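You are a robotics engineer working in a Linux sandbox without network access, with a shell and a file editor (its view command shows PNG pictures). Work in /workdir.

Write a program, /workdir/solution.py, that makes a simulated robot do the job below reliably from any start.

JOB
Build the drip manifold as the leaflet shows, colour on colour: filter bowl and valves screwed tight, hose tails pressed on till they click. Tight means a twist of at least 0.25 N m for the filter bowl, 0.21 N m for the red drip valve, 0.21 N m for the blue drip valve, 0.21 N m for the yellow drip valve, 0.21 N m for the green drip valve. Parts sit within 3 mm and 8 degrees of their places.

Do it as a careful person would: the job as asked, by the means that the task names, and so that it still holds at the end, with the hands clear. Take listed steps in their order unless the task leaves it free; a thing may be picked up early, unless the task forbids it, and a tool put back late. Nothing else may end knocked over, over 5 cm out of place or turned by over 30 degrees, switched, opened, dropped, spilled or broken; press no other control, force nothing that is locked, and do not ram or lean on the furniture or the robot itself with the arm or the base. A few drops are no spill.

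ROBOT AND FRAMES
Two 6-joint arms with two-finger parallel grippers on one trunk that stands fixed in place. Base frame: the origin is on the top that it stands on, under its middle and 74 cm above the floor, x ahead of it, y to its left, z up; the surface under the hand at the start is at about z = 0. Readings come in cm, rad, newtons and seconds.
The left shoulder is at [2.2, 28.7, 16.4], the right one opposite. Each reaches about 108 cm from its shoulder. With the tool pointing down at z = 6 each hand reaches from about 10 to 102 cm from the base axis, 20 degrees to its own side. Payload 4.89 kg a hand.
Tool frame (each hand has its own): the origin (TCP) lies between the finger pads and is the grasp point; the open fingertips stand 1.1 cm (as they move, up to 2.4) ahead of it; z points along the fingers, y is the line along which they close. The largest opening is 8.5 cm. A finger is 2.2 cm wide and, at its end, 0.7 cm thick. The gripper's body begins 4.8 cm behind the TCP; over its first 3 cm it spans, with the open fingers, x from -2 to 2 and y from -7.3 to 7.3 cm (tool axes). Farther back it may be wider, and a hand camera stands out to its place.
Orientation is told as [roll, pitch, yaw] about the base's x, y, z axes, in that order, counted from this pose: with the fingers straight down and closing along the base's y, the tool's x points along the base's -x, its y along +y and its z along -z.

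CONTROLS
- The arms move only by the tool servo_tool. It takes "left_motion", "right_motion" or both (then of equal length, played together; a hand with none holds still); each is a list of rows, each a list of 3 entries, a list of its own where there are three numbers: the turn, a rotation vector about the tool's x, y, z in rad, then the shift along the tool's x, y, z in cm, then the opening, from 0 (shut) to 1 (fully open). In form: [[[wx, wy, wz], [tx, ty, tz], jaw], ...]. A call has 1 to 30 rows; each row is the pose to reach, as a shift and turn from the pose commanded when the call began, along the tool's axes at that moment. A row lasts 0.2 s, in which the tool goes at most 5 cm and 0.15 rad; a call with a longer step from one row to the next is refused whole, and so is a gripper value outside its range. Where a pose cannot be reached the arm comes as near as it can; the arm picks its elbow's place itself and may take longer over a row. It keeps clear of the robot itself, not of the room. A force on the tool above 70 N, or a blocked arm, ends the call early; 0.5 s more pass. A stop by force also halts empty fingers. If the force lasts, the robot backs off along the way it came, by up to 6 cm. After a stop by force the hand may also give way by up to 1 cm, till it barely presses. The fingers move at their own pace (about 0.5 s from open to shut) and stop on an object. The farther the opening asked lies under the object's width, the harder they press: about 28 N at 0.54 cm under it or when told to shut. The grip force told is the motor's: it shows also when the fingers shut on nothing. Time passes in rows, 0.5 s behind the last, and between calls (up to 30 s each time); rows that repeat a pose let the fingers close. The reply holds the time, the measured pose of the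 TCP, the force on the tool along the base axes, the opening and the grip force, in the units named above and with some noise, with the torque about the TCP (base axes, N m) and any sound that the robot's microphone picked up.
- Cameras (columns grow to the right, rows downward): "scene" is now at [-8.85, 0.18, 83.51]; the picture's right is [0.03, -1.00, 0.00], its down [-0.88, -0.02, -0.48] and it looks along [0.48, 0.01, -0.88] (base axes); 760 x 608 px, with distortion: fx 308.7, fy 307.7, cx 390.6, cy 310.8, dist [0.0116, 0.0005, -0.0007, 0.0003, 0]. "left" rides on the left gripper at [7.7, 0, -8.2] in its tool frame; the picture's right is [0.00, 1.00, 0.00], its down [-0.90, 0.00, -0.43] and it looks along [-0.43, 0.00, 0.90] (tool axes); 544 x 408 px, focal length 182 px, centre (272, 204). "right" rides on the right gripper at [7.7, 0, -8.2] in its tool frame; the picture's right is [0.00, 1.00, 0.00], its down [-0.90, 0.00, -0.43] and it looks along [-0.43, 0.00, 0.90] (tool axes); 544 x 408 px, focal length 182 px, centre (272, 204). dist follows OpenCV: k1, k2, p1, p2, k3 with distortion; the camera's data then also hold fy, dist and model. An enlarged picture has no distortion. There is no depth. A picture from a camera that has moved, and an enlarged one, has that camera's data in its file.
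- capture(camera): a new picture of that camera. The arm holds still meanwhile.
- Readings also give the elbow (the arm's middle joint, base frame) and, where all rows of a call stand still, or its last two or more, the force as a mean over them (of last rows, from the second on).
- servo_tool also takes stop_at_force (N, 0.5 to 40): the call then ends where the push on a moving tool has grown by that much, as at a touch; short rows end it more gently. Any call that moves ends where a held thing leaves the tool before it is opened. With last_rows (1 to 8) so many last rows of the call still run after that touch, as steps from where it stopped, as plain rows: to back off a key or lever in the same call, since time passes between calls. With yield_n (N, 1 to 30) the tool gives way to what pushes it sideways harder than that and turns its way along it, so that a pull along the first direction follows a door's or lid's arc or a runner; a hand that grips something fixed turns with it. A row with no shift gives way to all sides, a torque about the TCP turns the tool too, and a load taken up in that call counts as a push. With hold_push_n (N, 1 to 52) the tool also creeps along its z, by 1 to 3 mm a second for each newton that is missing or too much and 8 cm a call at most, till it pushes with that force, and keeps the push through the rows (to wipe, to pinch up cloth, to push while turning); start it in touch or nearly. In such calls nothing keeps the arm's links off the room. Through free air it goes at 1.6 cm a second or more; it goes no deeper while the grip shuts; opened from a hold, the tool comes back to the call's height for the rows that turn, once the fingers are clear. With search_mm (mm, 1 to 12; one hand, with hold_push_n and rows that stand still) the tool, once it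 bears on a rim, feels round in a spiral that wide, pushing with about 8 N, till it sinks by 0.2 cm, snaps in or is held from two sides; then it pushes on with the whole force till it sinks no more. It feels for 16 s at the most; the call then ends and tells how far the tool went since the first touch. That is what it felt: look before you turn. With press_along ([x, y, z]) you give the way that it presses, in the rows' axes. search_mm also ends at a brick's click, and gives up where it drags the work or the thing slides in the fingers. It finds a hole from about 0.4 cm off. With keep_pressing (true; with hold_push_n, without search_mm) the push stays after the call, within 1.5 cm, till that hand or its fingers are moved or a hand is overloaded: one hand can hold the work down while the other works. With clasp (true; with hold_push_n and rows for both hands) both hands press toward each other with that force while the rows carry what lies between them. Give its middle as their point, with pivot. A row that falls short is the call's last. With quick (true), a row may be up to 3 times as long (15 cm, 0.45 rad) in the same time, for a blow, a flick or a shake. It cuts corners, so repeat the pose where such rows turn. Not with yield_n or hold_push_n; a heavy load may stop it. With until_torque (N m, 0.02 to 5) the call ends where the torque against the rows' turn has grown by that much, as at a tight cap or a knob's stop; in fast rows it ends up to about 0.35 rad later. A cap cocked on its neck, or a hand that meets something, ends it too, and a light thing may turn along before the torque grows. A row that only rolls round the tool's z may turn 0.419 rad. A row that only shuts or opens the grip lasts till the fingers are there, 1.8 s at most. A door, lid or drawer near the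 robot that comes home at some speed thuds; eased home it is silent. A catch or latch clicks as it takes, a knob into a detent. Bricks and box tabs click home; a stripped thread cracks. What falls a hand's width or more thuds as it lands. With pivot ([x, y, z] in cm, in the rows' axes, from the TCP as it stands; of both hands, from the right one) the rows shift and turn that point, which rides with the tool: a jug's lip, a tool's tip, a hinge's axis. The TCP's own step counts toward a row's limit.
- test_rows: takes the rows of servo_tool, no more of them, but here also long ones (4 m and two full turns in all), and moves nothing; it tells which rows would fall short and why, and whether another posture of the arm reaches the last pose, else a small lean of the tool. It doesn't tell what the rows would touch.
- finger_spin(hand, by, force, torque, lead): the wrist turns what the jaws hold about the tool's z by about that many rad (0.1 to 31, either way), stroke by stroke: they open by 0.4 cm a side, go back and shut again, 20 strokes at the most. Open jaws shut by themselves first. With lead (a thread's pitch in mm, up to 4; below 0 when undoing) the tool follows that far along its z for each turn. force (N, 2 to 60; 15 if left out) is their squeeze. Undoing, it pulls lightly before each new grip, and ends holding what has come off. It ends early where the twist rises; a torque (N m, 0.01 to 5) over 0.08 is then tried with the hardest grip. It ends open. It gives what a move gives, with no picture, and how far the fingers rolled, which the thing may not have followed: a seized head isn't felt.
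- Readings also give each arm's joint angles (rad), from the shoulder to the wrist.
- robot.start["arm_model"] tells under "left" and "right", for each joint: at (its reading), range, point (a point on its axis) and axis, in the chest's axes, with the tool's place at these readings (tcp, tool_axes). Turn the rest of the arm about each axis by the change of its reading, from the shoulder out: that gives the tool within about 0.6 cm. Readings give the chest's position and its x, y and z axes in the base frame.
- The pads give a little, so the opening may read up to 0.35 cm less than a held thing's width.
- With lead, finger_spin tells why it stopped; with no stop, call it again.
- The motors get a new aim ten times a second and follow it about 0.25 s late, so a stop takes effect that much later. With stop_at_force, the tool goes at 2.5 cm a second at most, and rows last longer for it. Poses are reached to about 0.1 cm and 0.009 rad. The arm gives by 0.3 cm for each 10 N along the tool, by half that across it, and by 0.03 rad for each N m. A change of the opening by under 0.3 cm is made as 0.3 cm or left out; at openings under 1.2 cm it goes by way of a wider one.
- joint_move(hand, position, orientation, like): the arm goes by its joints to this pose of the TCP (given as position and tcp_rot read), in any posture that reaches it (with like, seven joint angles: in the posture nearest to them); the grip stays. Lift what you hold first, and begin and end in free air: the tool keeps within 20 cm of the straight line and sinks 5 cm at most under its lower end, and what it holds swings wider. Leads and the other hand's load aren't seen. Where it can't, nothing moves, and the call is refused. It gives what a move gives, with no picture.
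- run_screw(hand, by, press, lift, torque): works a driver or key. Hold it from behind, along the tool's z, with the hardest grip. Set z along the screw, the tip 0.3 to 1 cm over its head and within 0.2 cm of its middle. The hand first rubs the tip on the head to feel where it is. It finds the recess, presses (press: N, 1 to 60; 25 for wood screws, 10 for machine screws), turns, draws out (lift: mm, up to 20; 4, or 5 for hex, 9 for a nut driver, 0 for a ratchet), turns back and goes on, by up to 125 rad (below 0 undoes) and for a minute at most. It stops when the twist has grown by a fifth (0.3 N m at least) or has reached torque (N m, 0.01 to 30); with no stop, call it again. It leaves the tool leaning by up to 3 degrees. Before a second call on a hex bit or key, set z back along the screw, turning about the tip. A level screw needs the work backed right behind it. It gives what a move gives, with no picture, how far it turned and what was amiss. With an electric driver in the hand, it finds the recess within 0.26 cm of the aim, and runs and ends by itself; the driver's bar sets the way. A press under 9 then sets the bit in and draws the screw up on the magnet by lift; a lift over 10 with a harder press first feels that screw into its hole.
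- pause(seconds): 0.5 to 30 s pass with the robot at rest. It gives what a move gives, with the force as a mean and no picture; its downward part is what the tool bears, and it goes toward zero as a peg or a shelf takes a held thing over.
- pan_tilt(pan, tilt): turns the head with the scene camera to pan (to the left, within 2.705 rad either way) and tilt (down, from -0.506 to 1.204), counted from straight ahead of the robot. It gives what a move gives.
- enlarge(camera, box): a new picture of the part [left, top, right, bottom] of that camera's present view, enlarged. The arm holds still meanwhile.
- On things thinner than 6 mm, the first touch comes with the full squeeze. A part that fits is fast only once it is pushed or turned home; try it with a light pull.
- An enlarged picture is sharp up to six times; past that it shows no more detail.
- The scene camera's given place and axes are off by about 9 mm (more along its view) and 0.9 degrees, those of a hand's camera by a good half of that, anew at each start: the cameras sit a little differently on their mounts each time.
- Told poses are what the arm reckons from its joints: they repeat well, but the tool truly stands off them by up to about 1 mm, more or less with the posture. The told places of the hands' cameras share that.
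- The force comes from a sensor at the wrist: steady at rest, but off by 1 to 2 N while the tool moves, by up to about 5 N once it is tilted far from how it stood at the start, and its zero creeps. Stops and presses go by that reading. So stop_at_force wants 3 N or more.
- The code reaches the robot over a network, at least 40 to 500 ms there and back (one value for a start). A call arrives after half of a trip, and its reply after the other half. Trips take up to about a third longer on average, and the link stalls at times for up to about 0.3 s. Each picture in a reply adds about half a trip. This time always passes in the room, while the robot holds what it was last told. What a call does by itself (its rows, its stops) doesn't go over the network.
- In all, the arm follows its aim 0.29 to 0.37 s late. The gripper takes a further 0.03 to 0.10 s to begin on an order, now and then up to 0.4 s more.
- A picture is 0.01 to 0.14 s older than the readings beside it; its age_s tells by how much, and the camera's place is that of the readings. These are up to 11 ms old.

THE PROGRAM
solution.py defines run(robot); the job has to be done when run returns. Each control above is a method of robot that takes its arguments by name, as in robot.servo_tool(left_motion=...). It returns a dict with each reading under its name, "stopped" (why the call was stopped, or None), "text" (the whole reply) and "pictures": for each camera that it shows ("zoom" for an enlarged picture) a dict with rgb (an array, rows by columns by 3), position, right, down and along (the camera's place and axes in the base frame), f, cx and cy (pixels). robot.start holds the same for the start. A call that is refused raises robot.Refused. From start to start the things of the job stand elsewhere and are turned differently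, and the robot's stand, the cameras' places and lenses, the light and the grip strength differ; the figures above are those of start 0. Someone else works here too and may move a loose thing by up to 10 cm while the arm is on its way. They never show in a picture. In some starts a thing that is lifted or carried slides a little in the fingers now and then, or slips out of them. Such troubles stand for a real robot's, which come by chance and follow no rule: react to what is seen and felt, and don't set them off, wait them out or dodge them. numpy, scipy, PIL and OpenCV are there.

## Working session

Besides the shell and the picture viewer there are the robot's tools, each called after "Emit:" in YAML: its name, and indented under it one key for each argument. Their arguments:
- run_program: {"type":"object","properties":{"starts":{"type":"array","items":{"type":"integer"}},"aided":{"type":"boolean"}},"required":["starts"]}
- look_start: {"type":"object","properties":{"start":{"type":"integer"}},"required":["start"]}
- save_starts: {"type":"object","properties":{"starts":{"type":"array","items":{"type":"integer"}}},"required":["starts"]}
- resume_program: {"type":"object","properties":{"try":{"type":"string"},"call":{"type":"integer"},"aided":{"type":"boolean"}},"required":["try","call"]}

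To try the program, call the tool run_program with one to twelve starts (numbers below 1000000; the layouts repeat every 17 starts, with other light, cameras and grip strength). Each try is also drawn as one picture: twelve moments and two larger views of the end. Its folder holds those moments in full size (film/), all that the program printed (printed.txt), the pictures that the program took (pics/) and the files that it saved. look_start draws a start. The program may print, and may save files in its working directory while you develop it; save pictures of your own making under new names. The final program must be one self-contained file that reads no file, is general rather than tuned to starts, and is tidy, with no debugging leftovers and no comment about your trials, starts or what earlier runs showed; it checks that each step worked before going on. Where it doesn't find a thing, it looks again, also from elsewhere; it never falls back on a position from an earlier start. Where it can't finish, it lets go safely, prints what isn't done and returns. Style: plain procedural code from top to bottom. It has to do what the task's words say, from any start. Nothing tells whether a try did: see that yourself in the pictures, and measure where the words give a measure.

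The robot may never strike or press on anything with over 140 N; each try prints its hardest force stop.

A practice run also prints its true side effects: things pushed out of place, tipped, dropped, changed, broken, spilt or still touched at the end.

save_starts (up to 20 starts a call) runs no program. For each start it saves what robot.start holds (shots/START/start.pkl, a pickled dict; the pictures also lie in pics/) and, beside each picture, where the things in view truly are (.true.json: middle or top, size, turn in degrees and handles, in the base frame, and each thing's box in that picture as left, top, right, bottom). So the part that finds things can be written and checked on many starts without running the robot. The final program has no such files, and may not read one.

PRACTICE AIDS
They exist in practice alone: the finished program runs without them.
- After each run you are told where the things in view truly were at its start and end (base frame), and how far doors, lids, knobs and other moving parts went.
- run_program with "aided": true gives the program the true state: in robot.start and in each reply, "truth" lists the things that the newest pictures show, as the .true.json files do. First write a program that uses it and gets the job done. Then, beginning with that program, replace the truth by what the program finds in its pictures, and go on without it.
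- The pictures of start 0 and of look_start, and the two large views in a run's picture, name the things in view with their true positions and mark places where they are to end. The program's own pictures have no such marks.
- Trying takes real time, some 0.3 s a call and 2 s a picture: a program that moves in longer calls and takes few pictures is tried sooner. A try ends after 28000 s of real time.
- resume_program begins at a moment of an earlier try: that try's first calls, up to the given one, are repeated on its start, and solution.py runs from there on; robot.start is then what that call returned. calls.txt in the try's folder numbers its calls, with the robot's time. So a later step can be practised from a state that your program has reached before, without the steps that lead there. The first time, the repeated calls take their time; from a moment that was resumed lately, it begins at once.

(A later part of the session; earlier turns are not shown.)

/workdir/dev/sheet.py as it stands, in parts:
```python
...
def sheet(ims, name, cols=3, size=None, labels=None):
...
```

```bash
cd /workdir && ls && cat dev/base.py && cat dev/e4.py && cat dev/sheet.py
```

```text
dev
layouts.txt
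pics
runs
shots
solution.py
start0
import numpy as np, pickle, time, cv2
from scipy.spatial.transform import Rotation as Rot
np.set_printoptions(precision=3, suppress=True, linewidth=200)
DOWN = np.diag([-1.0, 1.0, -1.0])
S = {'last': None, 'jaw': {'left': 1.0, 'right': 1.0}, 'pics': []}
def rz(a): return Rot.from_rotvec([0, 0, a]).as_matrix()
def ry(a): return Rot.from_rotvec([0, a, 0]).as_matrix()
def rx(a): return Rot.from_rotvec([a, 0, 0]).as_matrix()
def pose(h, r=None):
    r = r or S['last']
    return np.array(r[h + '_position'], float), Rot.from_euler('xyz', r[h + '_tcp_rot']).as_matrix() @ DOWN
def brief(h, r=None, tag=''):
    r = r or S['last']
    extra = [l for l in r['text'].split('\n') if not l.startswith(('left_', 'right_', 'chest', 'head', 'time_s'))]
    print(tag, 't', r['time_s'], h, r[h + '_position'], r[h + '_tcp_rot'], 'F', r[h + '_force'], 'T', r[h + '_torque'], 'gap', r[h + '_finger_gap'], r[h + '_finger_force'], 'stop', r['stopped'], extra)
T0=time.time(); LIMIT=[420,300]
def servo(robot, h, rows, **kw):
    LIMIT[1]-=1
    if time.time()-T0>LIMIT[0] or LIMIT[1]<0: raise SystemError('watchdog')
    r = robot.servo_tool(**{h + '_motion': [[list(map(float, w)), list(map(float, t)), float(j)] for w, t, j in rows]}, **kw)
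    S['last'] = r
    S['jaw'][h] = rows[-1][2]
    return r
def move(robot, h, p, R=None, jaw=None, step=4.0, ang=0.14, **kw):
    p = np.array(p, float)
    jaw = S['jaw'][h] if jaw is None else jaw
    for _ in range(3):
        p0, R0 = pose(h)
        if R is None: R = R0
        w = Rot.from_matrix(R0.T @ R).as_rotvec(); t = R0.T @ (p - p0)
        n = int(max(1, np.ceil(np.linalg.norm(w) / ang), np.ceil(np.linalg.norm(t) / step)))
        r = servo(robot, h, [(w * k / n, t * k / n, jaw) for k in range(1, min(n, 30) + 1)], **kw)
        if n <= 30 or r['stopped'] or 'out of reach' in r['text']: break
    return r
def grip(robot, h, cm):
    return servo(robot, h, [([0, 0, 0], [0, 0, 0], min(1, cm / 8.5))])
def shot(robot, cam, box=None, tag=''):
    r = robot.capture(camera=cam) if box is None else robot.enlarge(camera=cam, box=[float(b) for b in box])
    pic = dict(r['pictures'][cam if box is None else 'zoom'])
    pic['cam'] = cam; pic['tag'] = tag; pic['box'] = box
    pic['tool'] = {h: pose(h) for h in ('left', 'right')}
    pic['gap'] = {h: S['last'][h + '_finger_gap'] for h in ('left', 'right')}
    pic['truth'] = r.get('truth')
    S['pics'].append(pic)
    return pic
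CAM_P = np.array([7.67, 0, -8.12]); CAM_R = np.array([[0, 1, 0], [-0.9025, 0, -0.4307], [-0.4307, 0, 0.9025]]).T
def look_from(target, dist, yaw, elev):
    """tool pose so that the camera's axis hits the target; elev = angle of view from vertical"""
    R = rz(yaw) @ ry(-(elev - 0.4453)) @ DOWN
    c = np.array(target) - R @ CAM_R[:, 2] * dist
    return c - R @ CAM_P, R
def zoom_at(robot, h, X, half, tag=''):
    p, R = pose(h)
    q = (R @ CAM_R).T @ (np.array(X) - p - R @ CAM_P)
    u, v = 272 + 181.6 * q[0] / q[2], 204 + 181.6 * q[1] / q[2]
    s = max(34, 181.6 * half / q[2])
    u = np.clip(u, s * 4 / 3, 544 - s * 4 / 3); v = np.clip(v, s, 408 - s)
    return shot(robot, h, [u - s * 4 / 3, v - s, u + s * 4 / 3, v + s], tag)
def dump():
    pickle.dump(S['pics'], open('pics.pkl', 'wb'))
def tip(g): return 1.1+5.7*(np.sqrt(1-((g/2-0.5)/5.7)**2)-0.753)
def fine(robot,h,p,R=None,jaw=None):
    move(robot,h,p,R,jaw); S['last']=robot.pause(seconds=0.5); return move(robot,h,p,R,jaw)
def spot(robot,h,X,yaw,el=1.25,dist=26):
    p,R=look_from(X,dist,yaw,el); move(robot,h,p,R); brief(h,tag='spot')
def run(robot):
    S['last'] = robot.start
    LIMIT[0]=400
    print('T0',T0)
    rng=np.random.default_rng(int(robot.start['pictures']['scene']['f']*10))
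    sc=robot.start['pictures']['scene']; Rc=np.array([sc['right'],sc['down'],sc['along']]).T
    def tile(x0,x1,y0,y1,tag):
        X=np.array([(x,y,z) for x in (x0,x1) for y in (y0,y1) for z in (0,6)]); q=(X-sc['position'])@Rc; u=q[:,:2]/q[:,2:]*sc['f']+[sc['cx'],sc['cy']]
        return shot(robot,'scene',np.r_[np.maximum(u.min(0),0),np.minimum(u.max(0),[760,608])],tag)
    try:
        move(robot,'left',[56,18,36],DOWN); move(robot,'right',[56,-20,36],DOWN)
        T={}
        def note(p):
            for t in p['truth']: T[t['name']]=t
        note(tile(20,64,-52,6,'tile')); note(tile(20,64,2,60,'tile'))
        B=np.array(T['manifold board']['centre']); B[2]=0
        tile(B[0]-12,B[0]+12,B[1]-17,B[1]+17,'cal')
        for h,s in (('left',1),('right',-1)):
            if h=='left': move(robot,'right',[42,-38,30],DOWN)
            move(robot,h,B+[3,0,32],DOWN)
            for yaw in (-1.6*s,0,1.6*s):
                move(robot,h,B+[0,0,17]+rz(yaw)@[3,0,0],rz(yaw)@DOWN,ang=0.14)
                shot(robot,h,[118,0,426,231],tag='cal')
            move(robot,h,[44,B[1]+36*s,28],DOWN); note(shot(robot,h,[118,0,426,231],tag='survey'))
            names=[n for n in T if (n.startswith('filter s') or n in('filter bowl','valve washer'))] if h=='left' else [n for n in T if 'drip valve' in n or 'hose tail' in n]
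            for n in sorted(names,key=lambda n:-s*T[n]['centre'][1]):
                X=np.array(T[n]['centre']); yaw=rng.uniform(-.6,.6)
                p=np.r_[X[:2],15]-rz(yaw)@[rng.uniform(0,4),0,0]
                if p[0]>47 and abs(p[1]-B[1])<32: p[0]=47
                move(robot,h,p,rz(yaw)@DOWN); zoom_at(robot,h,X,8,n)
            move(robot,h,[42,B[1]+38*s,30],DOWN)
    finally:
        dump(); print('T1',time.time(),time.time()-T0)
import numpy as np, cv2
def sheet(ims, name, cols=3, size=None, labels=None):
    out=[]
    size = size or ims[0].shape[1::-1]
    for i,im in enumerate(ims):
        im=np.ascontiguousarray(im)
        if im.ndim==2: im=cv2.cvtColor(im,cv2.COLOR_GRAY2RGB)
        im=cv2.resize(im,tuple(size),interpolation=cv2.INTER_AREA)
        cv2.putText(im,str(labels[i] if labels else i),(5,18),0,0.55,(255,0,255),2)
        out.append(im)
    while len(out)%cols: out.append(out[0]*0)
    g=np.vstack([np.hstack(out[i:i+cols]) for i in range(0,len(out),cols)])
    cv2.imwrite('/workdir/pics/'+name+'.png',g[...,::-1])
```

```bash
cd /workdir && cat dev/meas.py && cat dev/m1.py && ls runs && ls runs/007_start18
```

```text
import numpy as np, cv2, pickle, sys
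sys.path.insert(0,'/workdir/dev')
from sheet import sheet
from scipy.spatial.transform import Rotation as Rot
from scipy.optimize import least_squares
from scipy.ndimage import map_coordinates
np.set_printoptions(precision=3, suppress=True, linewidth=200)
def mkview(pic, d=np.zeros(6)):
    R=np.array([pic['right'],pic['down'],pic['along']]).T
    return dict(rgb=pic['rgb'], R=R@Rot.from_rotvec(d[3:]).as_matrix(), c=np.array(pic['position'])+R@d[:3], f=pic['f'], o=np.array([pic['cx'],pic['cy']])-OFF)
OFF=0.5
def proj(v,X):
    q=(X-v['c'])@v['R']; return v['f']*q[...,:2]/q[...,2:]+v['o']
def back(v,uv,z):
    d=v['R']@np.r_[(np.array(uv)-v['o'])/v['f'],1]; return v['c']+d*(z-v['c'][2])/d[2]
def frame(a):
    a=a/np.linalg.norm(a); u=np.cross([0.3,0.9,0.1],a); u/=np.linalg.norm(u); return np.array([u,np.cross(a,u),a]).T
def samples(prof, lab, eye, n=60):
    """eye in local coords. returns (i,t,phi,kind)"""
    prof=np.array(prof); d=np.diff(prof,axis=0); L=np.hypot(*d.T); N=np.c_[d[:,1],-d[:,0]]/L[:,None]
    rho=np.hypot(*eye[:2]); pc=np.arctan2(eye[1],eye[0]); out=[]
    phi=np.arange(n)*2*np.pi/n
    for i in range(1,len(prof)-1):
        r,z=prof[i]
        vr=rho*np.cos(phi-pc)-r; vz=eye[2]-z; D=np.sqrt(rho**2+vz**2)
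        f1=(N[i-1,0]*vr+N[i-1,1]*vz)/D; f2=(N[i,0]*vr+N[i,1]*vz)/D
        convex=d[i-1,0]*d[i,1]-d[i-1,1]*d[i,0]>0
        ok=((f1>0)&(f2>0)&(lab[i]!=lab[i-1])&(f1*L[i-1]>0.07)&(f2*L[i]>0.07))|((f1*f2<0)&convex)
        if lab[i]=='-' and lab[i-1]=='-': continue
        out+=[(i,0,p,0) for p in phi[ok]]
    for i in range(len(d)):
        if abs(N[i,0])<1e-3 or lab[i]=='-': continue
        c=(N[i]@prof[i]-N[i,1]*eye[2])/(N[i,0]*rho)
        if abs(c)<1 and N[i,0]>0:
            m=int(L[i]/0.15)
            for t in (np.arange(m)+.5)/max(m,1):
                out+=[(i,t,pc+s*np.arccos(c),1) for s in (-1,1)]
    s=np.array(out).reshape(-1,4)
    X,T=local(prof,s)
    ray=eye-X; ray/=np.linalg.norm(ray,axis=1)[:,None]
    Q=X[:,None]+ray[:,None]*np.linspace(0.1,7,100)[None,:,None]
    g=np.zeros((1200,500),np.uint8); cv2.fillPoly(g,[np.int32(np.round((prof+[0,1])*100))],1); g=cv2.erode(g,np.ones((3,3),np.uint8))
    hid=g[np.clip(((Q[...,2]+1)*100).round().astype(int),0,1199),np.clip((np.hypot(Q[...,0],Q[...,1])*100).round().astype(int),0,499)].any(1)
    return s[~hid]
def local(prof,s):
    prof=np.array(prof); i=s[:,0].astype(int); t=s[:,1:2]; c,sn=np.cos(s[:,2]),np.sin(s[:,2])
    d=prof[i+1]-prof[i]; rz=prof[i]+d*t
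    X=np.c_[rz[:,0]*c,rz[:,0]*sn,rz[:,1]]
    T=np.where(s[:,3:]>0,np.c_[d[:,0]*c,d[:,0]*sn,d[:,1]],np.c_[-sn,c,0*c])
    return X,T
def edges(v,X,T,L):
    if 'fl' not in v: v['fl']=cv2.GaussianBlur(v['rgb'].astype(np.float32),(0,0),0.7)
    u=proj(v,X); t=proj(v,X+1e-3*T)-u; t/=np.linalg.norm(t,axis=1)[:,None]; n=np.c_[-t[:,1],t[:,0]]
    s=np.arange(-L-1,L+1.01,0.5)
    acc=0
    for k in (-1.5,0,1.5):
        q=(u[:,None]+k*t[:,None]+n[:,None]*s[None,:,None]).astype(np.float32)
        acc=acc+cv2.remap(v['fl'],q[...,0],q[...,1],cv2.INTER_CUBIC,borderMode=cv2.BORDER_REPLICATE)/3
    g=np.linalg.norm(acc[:,2:]-acc[:,:-2],axis=2); s=s[1:-1]
    pk=(g[:,1:-1]>=g[:,2:])&(g[:,1:-1]>=g[:,:-2])
    sc=g[:,1:-1]*pk*np.exp(-0.5*(s[1:-1]/L*1.3)**2); j=sc.argmax(1)+1; I=np.arange(len(j))
    a,b,c=g[I,j-1],g[I,j],g[I,j+1]
    off=s[j]+0.25*(a-c)/np.minimum(a-2*b+c,-1e-6)
    H,W=v['rgb'].shape[:2]
    ok=(sc.max(1)>4)&(u[:,0]>2)&(u[:,1]>2)&(u[:,0]<W-3)&(u[:,1]<H-3)
    return u+n*np.clip(off,-L,L)[:,None],n,ok
def draw(v,X,im=None,col=(0,255,255),k=2):
    if im is None: im=cv2.resize(v['rgb'],None,fx=k,fy=k,interpolation=cv2.INTER_CUBIC)
    for u in (proj(v,X)+.5)*k-.5:
        if np.all(np.abs(u)<5000): cv2.circle(im,tuple(int(x) for x in np.round(u*8)),9,col,-1,cv2.LINE_AA,3)
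    return im
def tri(vs,uvs):
    A=np.zeros((3,3));b=np.zeros(3)
    for v,uv in zip(vs,uvs):
        d=v['R']@np.r_[(np.array(uv)-v['o'])/v['f'],1]; d/=np.linalg.norm(d); M=np.eye(3)-np.outer(d,d); A+=M; b+=M@v['c']
    return np.linalg.solve(A,b)
def irls(res,x,x0,sig,n=4):
    for _ in range(n):
        r=res(x); J=np.array([(res(x+e*1e-5)-r)/1e-5 for e in np.eye(len(x))]).T
        for _ in range(1):
            d=np.zeros(len(x))
            for _ in range(8):
                w=1/(1+(r+J@d)**2)
                d=-np.linalg.solve(J.T@(J*w[:,None])+np.diag(1/sig**2),J.T@(w*r)+(x-x0)/sig**2)
        x=x+d
    return x,res(x)
from meas import *
P=pickle.load(open('runs/003_start0/pics.pkl','rb'))+pickle.load(open('runs/004_start0/pics.pkl','rb'))
P=[p for p in P if p['tag'] in('cal','head','port') and p['box'] is not None]
par=dict(bx=32.3,by=2.0,byaw=0,px=-3.35,py=6.6,pz=7.93,pr=0.88,pr2=1.05,pc=0.3,cz=6.24,cr=1.6,ct=0.4,hx=4.65,hy=6.6,hz=7.64,hr=2.1,hr2=2.05,hi=1.43,hi2=1.6,hs=6.2,hR=2.7,gx=4.65,gy=-5.5,gz=7.2,gr=1.73,qz=2.15,qx0=-7.78,qx1=-6.34,qw=2.41)
keys=list(par); x=np.r_[[par[k] for k in keys],np.zeros(18+6*len(P))]; nk=len(keys)
ci={'left':0,'right':1,'scene':2}
x[nk:nk+18]=[-0.024,-0.085,0.554,-0.003,0.004,-0.005,-0.046,0.57,0.063,-0.006,-0.005,-0.001,0.9,-0.5,-0.9,-0.003,0.01,-0.02]
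for i,p in enumerate(P): p['i']=i
def solids(q):
    port=[(0,4),(1.1,4),(1.1,q['cz']-q['ct']),(q['cr'],q['cz']-q['ct']),(q['cr'],q['cz']),(q['pr2'],q['cz']),(q['pr2'],q['pz']-q['pc']),(q['pr'],q['pz']),(0,q['pz'])]
    head=[(0,5),(q['hR'],5),(q['hR'],q['hs']),(q['hr'],q['hs']),(q['hr'],q['hz']-0.12),(q['hr2'],q['hz']),(q['hi2'],q['hz']),(q['hi'],q['hz']-0.15),(q['hi'],5.5),(0,5.5)]
    out=[(port,'---ccggg',np.array([q['px'],q['py']*k,0])) for k in (-1.5,-.5,.5,1.5)]
    out.append((head,'--kgggg--',np.array([q['hx'],q['hy'],0])))
    out.append(([(0,q['gz']-.01),(q['gr'],q['gz']-.01),(q['gr'],q['gz']),(0,q['gz'])],'www',np.array([q['gx'],q['gy'],0])))
    return out
def patches(q):
    X=[];T=[]
    for k in (-1.5,-.5,.5,1.5):
        y=k*q['py']
        for t in np.linspace(-.9,.9,10):
            for xx in (q['qx0'],q['qx1']): X.append([xx,y+t*q['qw'],q['qz']]);T.append([0,1,0])
        for t in np.linspace(.15,.85,5):
            for s in (-1,1): X.append([q['qx0']*t+q['qx1']*(1-t),y+s*q['qw'],q['qz']]);T.append([1,0,0])
    return np.array(X),np.array(T,float)
def pts(x,sel):
    q=dict(zip(keys,x)); R=Rot.from_rotvec([0,0,q['byaw']]).as_matrix(); b=np.array([q['bx'],q['by'],0])
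    X,T=patches(q); Xs=[X];Ts=[T]
    for (pr,lab,o),s in zip(solids(q),sel):
        X,T=local(pr,s); Xs.append(X+o);Ts.append(T)
    return np.vstack(Xs)@R.T+b,np.vstack(Ts)@R.T
def view(x,p): return mkview(p,x[nk+6*ci[p['cam']]:nk+6*ci[p['cam']]+6]+x[nk+18+6*p['i']:nk+24+6*p['i']])
x0=x.copy()
for it,(Lcm,free) in enumerate([(.6,0),(.4,0),(.3,0),(.2,0),(.2,1),(.15,1),(.1,1),(.08,1)]):
    q=dict(zip(keys,x)); obs=[]
    for p in P:
        if it<4 and p['tag']!='cal': continue
        v=view(x,p); e=v['c']-[q['bx'],q['by'],0]
        sel=[samples(pr,lab,e-o,40) for pr,lab,o in solids(q)]
        X,T=pts(x,sel); sc=v['f']/np.linalg.norm(e-[0,0,5]); u,n,ok=edges(v,X,T,max(2,round(Lcm*sc)))
        obs.append((p,sel,u,n,ok,sc))
    sig=np.r_[[0.02,0.02,0.001],np.full(nk-3,1.0 if free else 0.003),np.tile([1,1,1,.02,.02,.02],3),np.tile([.05,.05,.05,.001,.001,.001],len(P))]
    def res(x):
        r=[]
        for p,sel,u,n,ok,sc in obs:
            r.append((((proj(view(x,p),pts(x,sel)[0])-u)*n).sum(1)/sc/(Lcm/5))[ok])
        return np.concatenate(r)
    x,r=irls(res,x,x0,sig,1)
    print(it,np.median(np.abs(r))*Lcm/5)
print({k:round(float(v),3) for k,v in zip(keys,x)}); print(x[nk:].reshape(-1,6)*[1,1,1,100,100,100])
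np.save('dev/cal0.npy',x[nk:nk+18].reshape(3,6))
ims=[draw(view(x,o[0]),pts(x,o[1])[0]) for o in obs]
sheet([ims[i] for i in (0,1,5,10,11,12,13,15,-1)],'a',3,(620,465))
002_start0
003_start0
004_start0
004_start15
005_start0
006_start0
006_start9
007_start18
007_start19
007_start21
007_start22
007_start23
007_start25
007_start26
007_start27
007_start29
007_start30
007_start32
007_start33
calls.txt
film
film.png
pics
pics.pkl
printed.txt
solution.py
```

```bash
cd /workdir && cat > dev/v7.py <<'E'
import sys; sys.path.insert(0,'dev')
import pickle, numpy as np
from sheet import sheet
for s in sys.argv[1:]:
    P=pickle.load(open(f'runs/007_start{s}/pics.pkl','rb'))
    print(len(P),[p['tag'] for p in P])
    sheet([p['rgb'] for p in P],'s'+s,5,(400,300),[p['cam'][0]+' '+p['tag'] for p in P])
E
python dev/v7.py 18 23; python - <<'E'
import pickle
P=pickle.load(open('/workdir/runs/007_start18/pics.pkl','rb'))
for t in P[0]['truth']+P[1]['truth']: print(t)
print({k:v for k,v in P[0].items() if k not in('rgb','truth')})
E
```

```text
23 ['tile', 'tile', 'cal', 'cal', 'cal', 'cal', 'survey', 'filter bowl', 'filter screen', 'filter seal', 'valve washer', 'cal', 'cal', 'cal', 'survey', 'red drip valve', 'yellow drip valve', 'blue hose tail', 'green drip valve', 'green hose tail', 'red hose tail', 'yellow hose tail', 'blue drip valve']
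23 ['tile', 'tile', 'cal', 'cal', 'cal', 'cal', 'survey', 'filter bowl', 'filter screen', 'filter seal', 'valve washer', 'cal', 'cal', 'cal', 'survey', 'blue hose tail', 'green hose tail', 'yellow drip valve', 'yellow hose tail', 'red hose tail', 'green drip valve', 'red drip valve', 'blue drip valve']
{'name': 'manifold board', 'centre': [32.3, 12.0, 4.0], 'size': [27.0, 16.0, 7.9], 'yaw': -90.0, 'tilt': 0, 'foot_top_z': [0.0, 7.9]}
{'name': 'filter seal', 'centre': [44.8, 33.5, 1.9], 'size': [5.6, 5.6, 0.4], 'yaw': -90.0, 'tilt': 0, 'foot_top_z': [1.7, 2.1]}
{'name': 'filter screen', 'centre': [41.7, 52.3, 3.7], 'size': [2.8, 2.8, 5.6], 'yaw': 167.0, 'tilt': 0, 'foot_top_z': [0.9, 6.5]}
{'name': 'valve washer', 'centre': [36.8, 41.0, 1.9], 'size': [3.3, 3.3, 0.4], 'yaw': -90.0, 'tilt': 0, 'foot_top_z': [1.7, 2.1]}
{'name': 'valve washer', 'centre': [36.8, 33.5, 1.9], 'size': [3.3, 3.3, 0.4], 'yaw': -90.0, 'tilt': 0, 'foot_top_z': [1.7, 2.1]}
{'name': 'valve washer', 'centre': [29.8, 41.0, 1.9], 'size': [3.3, 3.3, 0.4], 'yaw': -90.0, 'tilt': 0, 'foot_top_z': [1.7, 2.1]}
{'name': 'valve washer', 'centre': [29.8, 33.5, 1.9], 'size': [3.3, 3.3, 0.4], 'yaw': -90.0, 'tilt': 0, 'foot_top_z': [1.7, 2.1]}
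{'name': 'filter bowl', 'centre': [50.7, 57.0, 3.8], 'size': [5.5, 5.5, 6.8], 'yaw': 8.0, 'tilt': 11, 'foot_top_z': [-0.2, 7.9]}
{'name': 'red drip valve', 'centre': [52.1, -37.2, 1.5], 'size': [3.2, 3.4, 5.8], 'yaw': -165.0, 'tilt': 96, 'foot_top_z': [-0.8, 3.8]}
{'name': 'red hose tail', 'centre': [32.4, -12.4, 3.4], 'size': [2.9, 2.9, 5.0], 'yaw': -123.0, 'tilt': 0, 'foot_top_z': [0.9, 5.9]}
{'name': 'blue drip valve', 'centre': [46.3, 3.2, 2.9], 'size': [3.2, 3.4, 5.8], 'yaw': 171.0, 'tilt': 0, 'foot_top_z': [0.0, 5.8]}
{'name': 'blue hose tail', 'centre': [44.1, -23.8, 3.4], 'size': [2.9, 2.9, 5.0], 'yaw': 156.0, 'tilt': 0, 'foot_top_z': [0.9, 5.9]}
{'name': 'yellow drip valve', 'centre': [41.6, -36.4, 1.4], 'size': [3.2, 3.4, 5.8], 'yaw': 16.0, 'tilt': 96, 'foot_top_z': [-1.1, 4.0]}
{'name': 'yellow hose tail', 'centre': [40.2, -6.0, 3.4], 'size': [2.9, 2.9, 5.0], 'yaw': 177.0, 'tilt': 0, 'foot_top_z': [0.9, 5.9]}
{'name': 'green drip valve', 'centre': [57.0, -22.9, 1.4], 'size': [3.2, 3.4, 5.8], 'yaw': 135.0, 'tilt': 97, 'foot_top_z': [-1.2, 4.0]}
{'name': 'green hose tail', 'centre': [32.7, -22.1, 3.4], 'size': [2.9, 2.9, 5.0], 'yaw': -77.0, 'tilt': 0, 'foot_top_z': [0.9, 5.9]}
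{'name': 'manifold board', 'centre': [32.3, 12.0, 4.0], 'size': [27.0, 16.0, 7.9], 'yaw': -90.0, 'tilt': 0, 'foot_top_z': [0.0, 7.9]}
{'name': 'filter seal', 'centre': [44.8, 33.5, 1.9], 'size': [5.6, 5.6, 0.4], 'yaw': -90.0, 'tilt': 0, 'foot_top_z': [1.7, 2.1]}
{'name': 'filter screen', 'centre': [41.7, 52.3, 3.7], 'size': [2.8, 2.8, 5.6], 'yaw': 167.0, 'tilt': 0, 'foot_top_z': [0.9, 6.5]}
{'name': 'valve washer', 'centre': [36.8, 41.0, 1.9], 'size': [3.3, 3.3, 0.4], 'yaw': -90.0, 'tilt': 0, 'foot_top_z': [1.7, 2.1]}
{'name': 'valve washer', 'centre': [36.8, 33.5, 1.9], 'size': [3.3, 3.3, 0.4], 'yaw': -90.0, 'tilt': 0, 'foot_top_z': [1.7, 2.1]}
{'name': 'valve washer', 'centre': [29.8, 41.0, 1.9], 'size': [3.3, 3.3, 0.4], 'yaw': -90.0, 'tilt': 0, 'foot_top_z': [1.7, 2.1]}
{'name': 'valve washer', 'centre': [29.8, 33.5, 1.9], 'size': [3.3, 3.3, 0.4], 'yaw': -90.0, 'tilt': 0, 'foot_top_z': [1.7, 2.1]}
{'name': 'filter bowl', 'centre': [50.7, 57.0, 3.8], 'size': [5.5, 5.5, 6.8], 'yaw': 8.0, 'tilt': 11, 'foot_top_z': [-0.2, 7.9]}
{'name': 'red drip valve', 'centre': [52.1, -37.2, 1.5], 'size': [3.2, 3.4, 5.8], 'yaw': -165.0, 'tilt': 96, 'foot_top_z': [-0.8, 3.8]}
{'name': 'red hose tail', 'centre': [32.4, -12.4, 3.4], 'size': [2.9, 2.9, 5.0], 'yaw': -123.0, 'tilt': 0, 'foot_top_z': [0.9, 5.9]}
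{'name': 'blue drip valve', 'centre': [46.3, 3.2, 2.9], 'size': [3.2, 3.4, 5.8], 'yaw': 171.0, 'tilt': 0, 'foot_top_z': [0.0, 5.8]}
{'name': 'blue hose tail', 'centre': [44.1, -23.8, 3.4], 'size': [2.9, 2.9, 5.0], 'yaw': 156.0, 'tilt': 0, 'foot_top_z': [0.9, 5.9]}
{'name': 'yellow drip valve', 'centre': [41.6, -36.4, 1.4], 'size': [3.2, 3.4, 5.8], 'yaw': 16.0, 'tilt': 96, 'foot_top_z': [-1.1, 4.0]}
{'name': 'yellow hose tail', 'centre': [40.2, -6.0, 3.4], 'size': [2.9, 2.9, 5.0], 'yaw': 177.0, 'tilt': 0, 'foot_top_z': [0.9, 5.9]}
{'name': 'green drip valve', 'centre': [57.0, -22.9, 1.4], 'size': [3.2, 3.4, 5.8], 'yaw': 135.0, 'tilt': 97, 'foot_top_z': [-1.2, 4.0]}
{'name': 'green hose tail', 'centre': [32.7, -22.1, 3.4], 'size': [2.9, 2.9, 5.0], 'yaw': -77.0, 'tilt': 0, 'foot_top_z': [0.9, 5.9]}
{'position': array([-8.14,  0.76, 84.27]), 'right': array([ 0.0969, -0.9953,  0.    ]), 'down': array([-0.819 , -0.0797, -0.5682]), 'along': array([ 0.5656,  0.0551, -0.8229]), 'f': 1027.1, 'cx': 31.7, 'cy': 195.0, 'age_s': 0.043, 'cam': 'scene', 'tag': 'tile', 'box': array([378.22519784, 253.76701967, 676.25943043, 451.98299259]), 'tool': {'left': (array([55.97, 17.95, 35.97]), array([[-1.,  0.,  0.],
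       [ 0.,  1.,  0.],
       [ 0.,  0., -1.]])), 'right': (array([ 56.03, -20.01,  36.  ]), array([[-0.999998,  0.      , -0.002   ],
       [ 0.      ,  1.      ,  0.      ],
       [ 0.002   ,  0.      , -0.999998]]))}, 'gap': {'left': 8.53, 'right': 8.53}}
```

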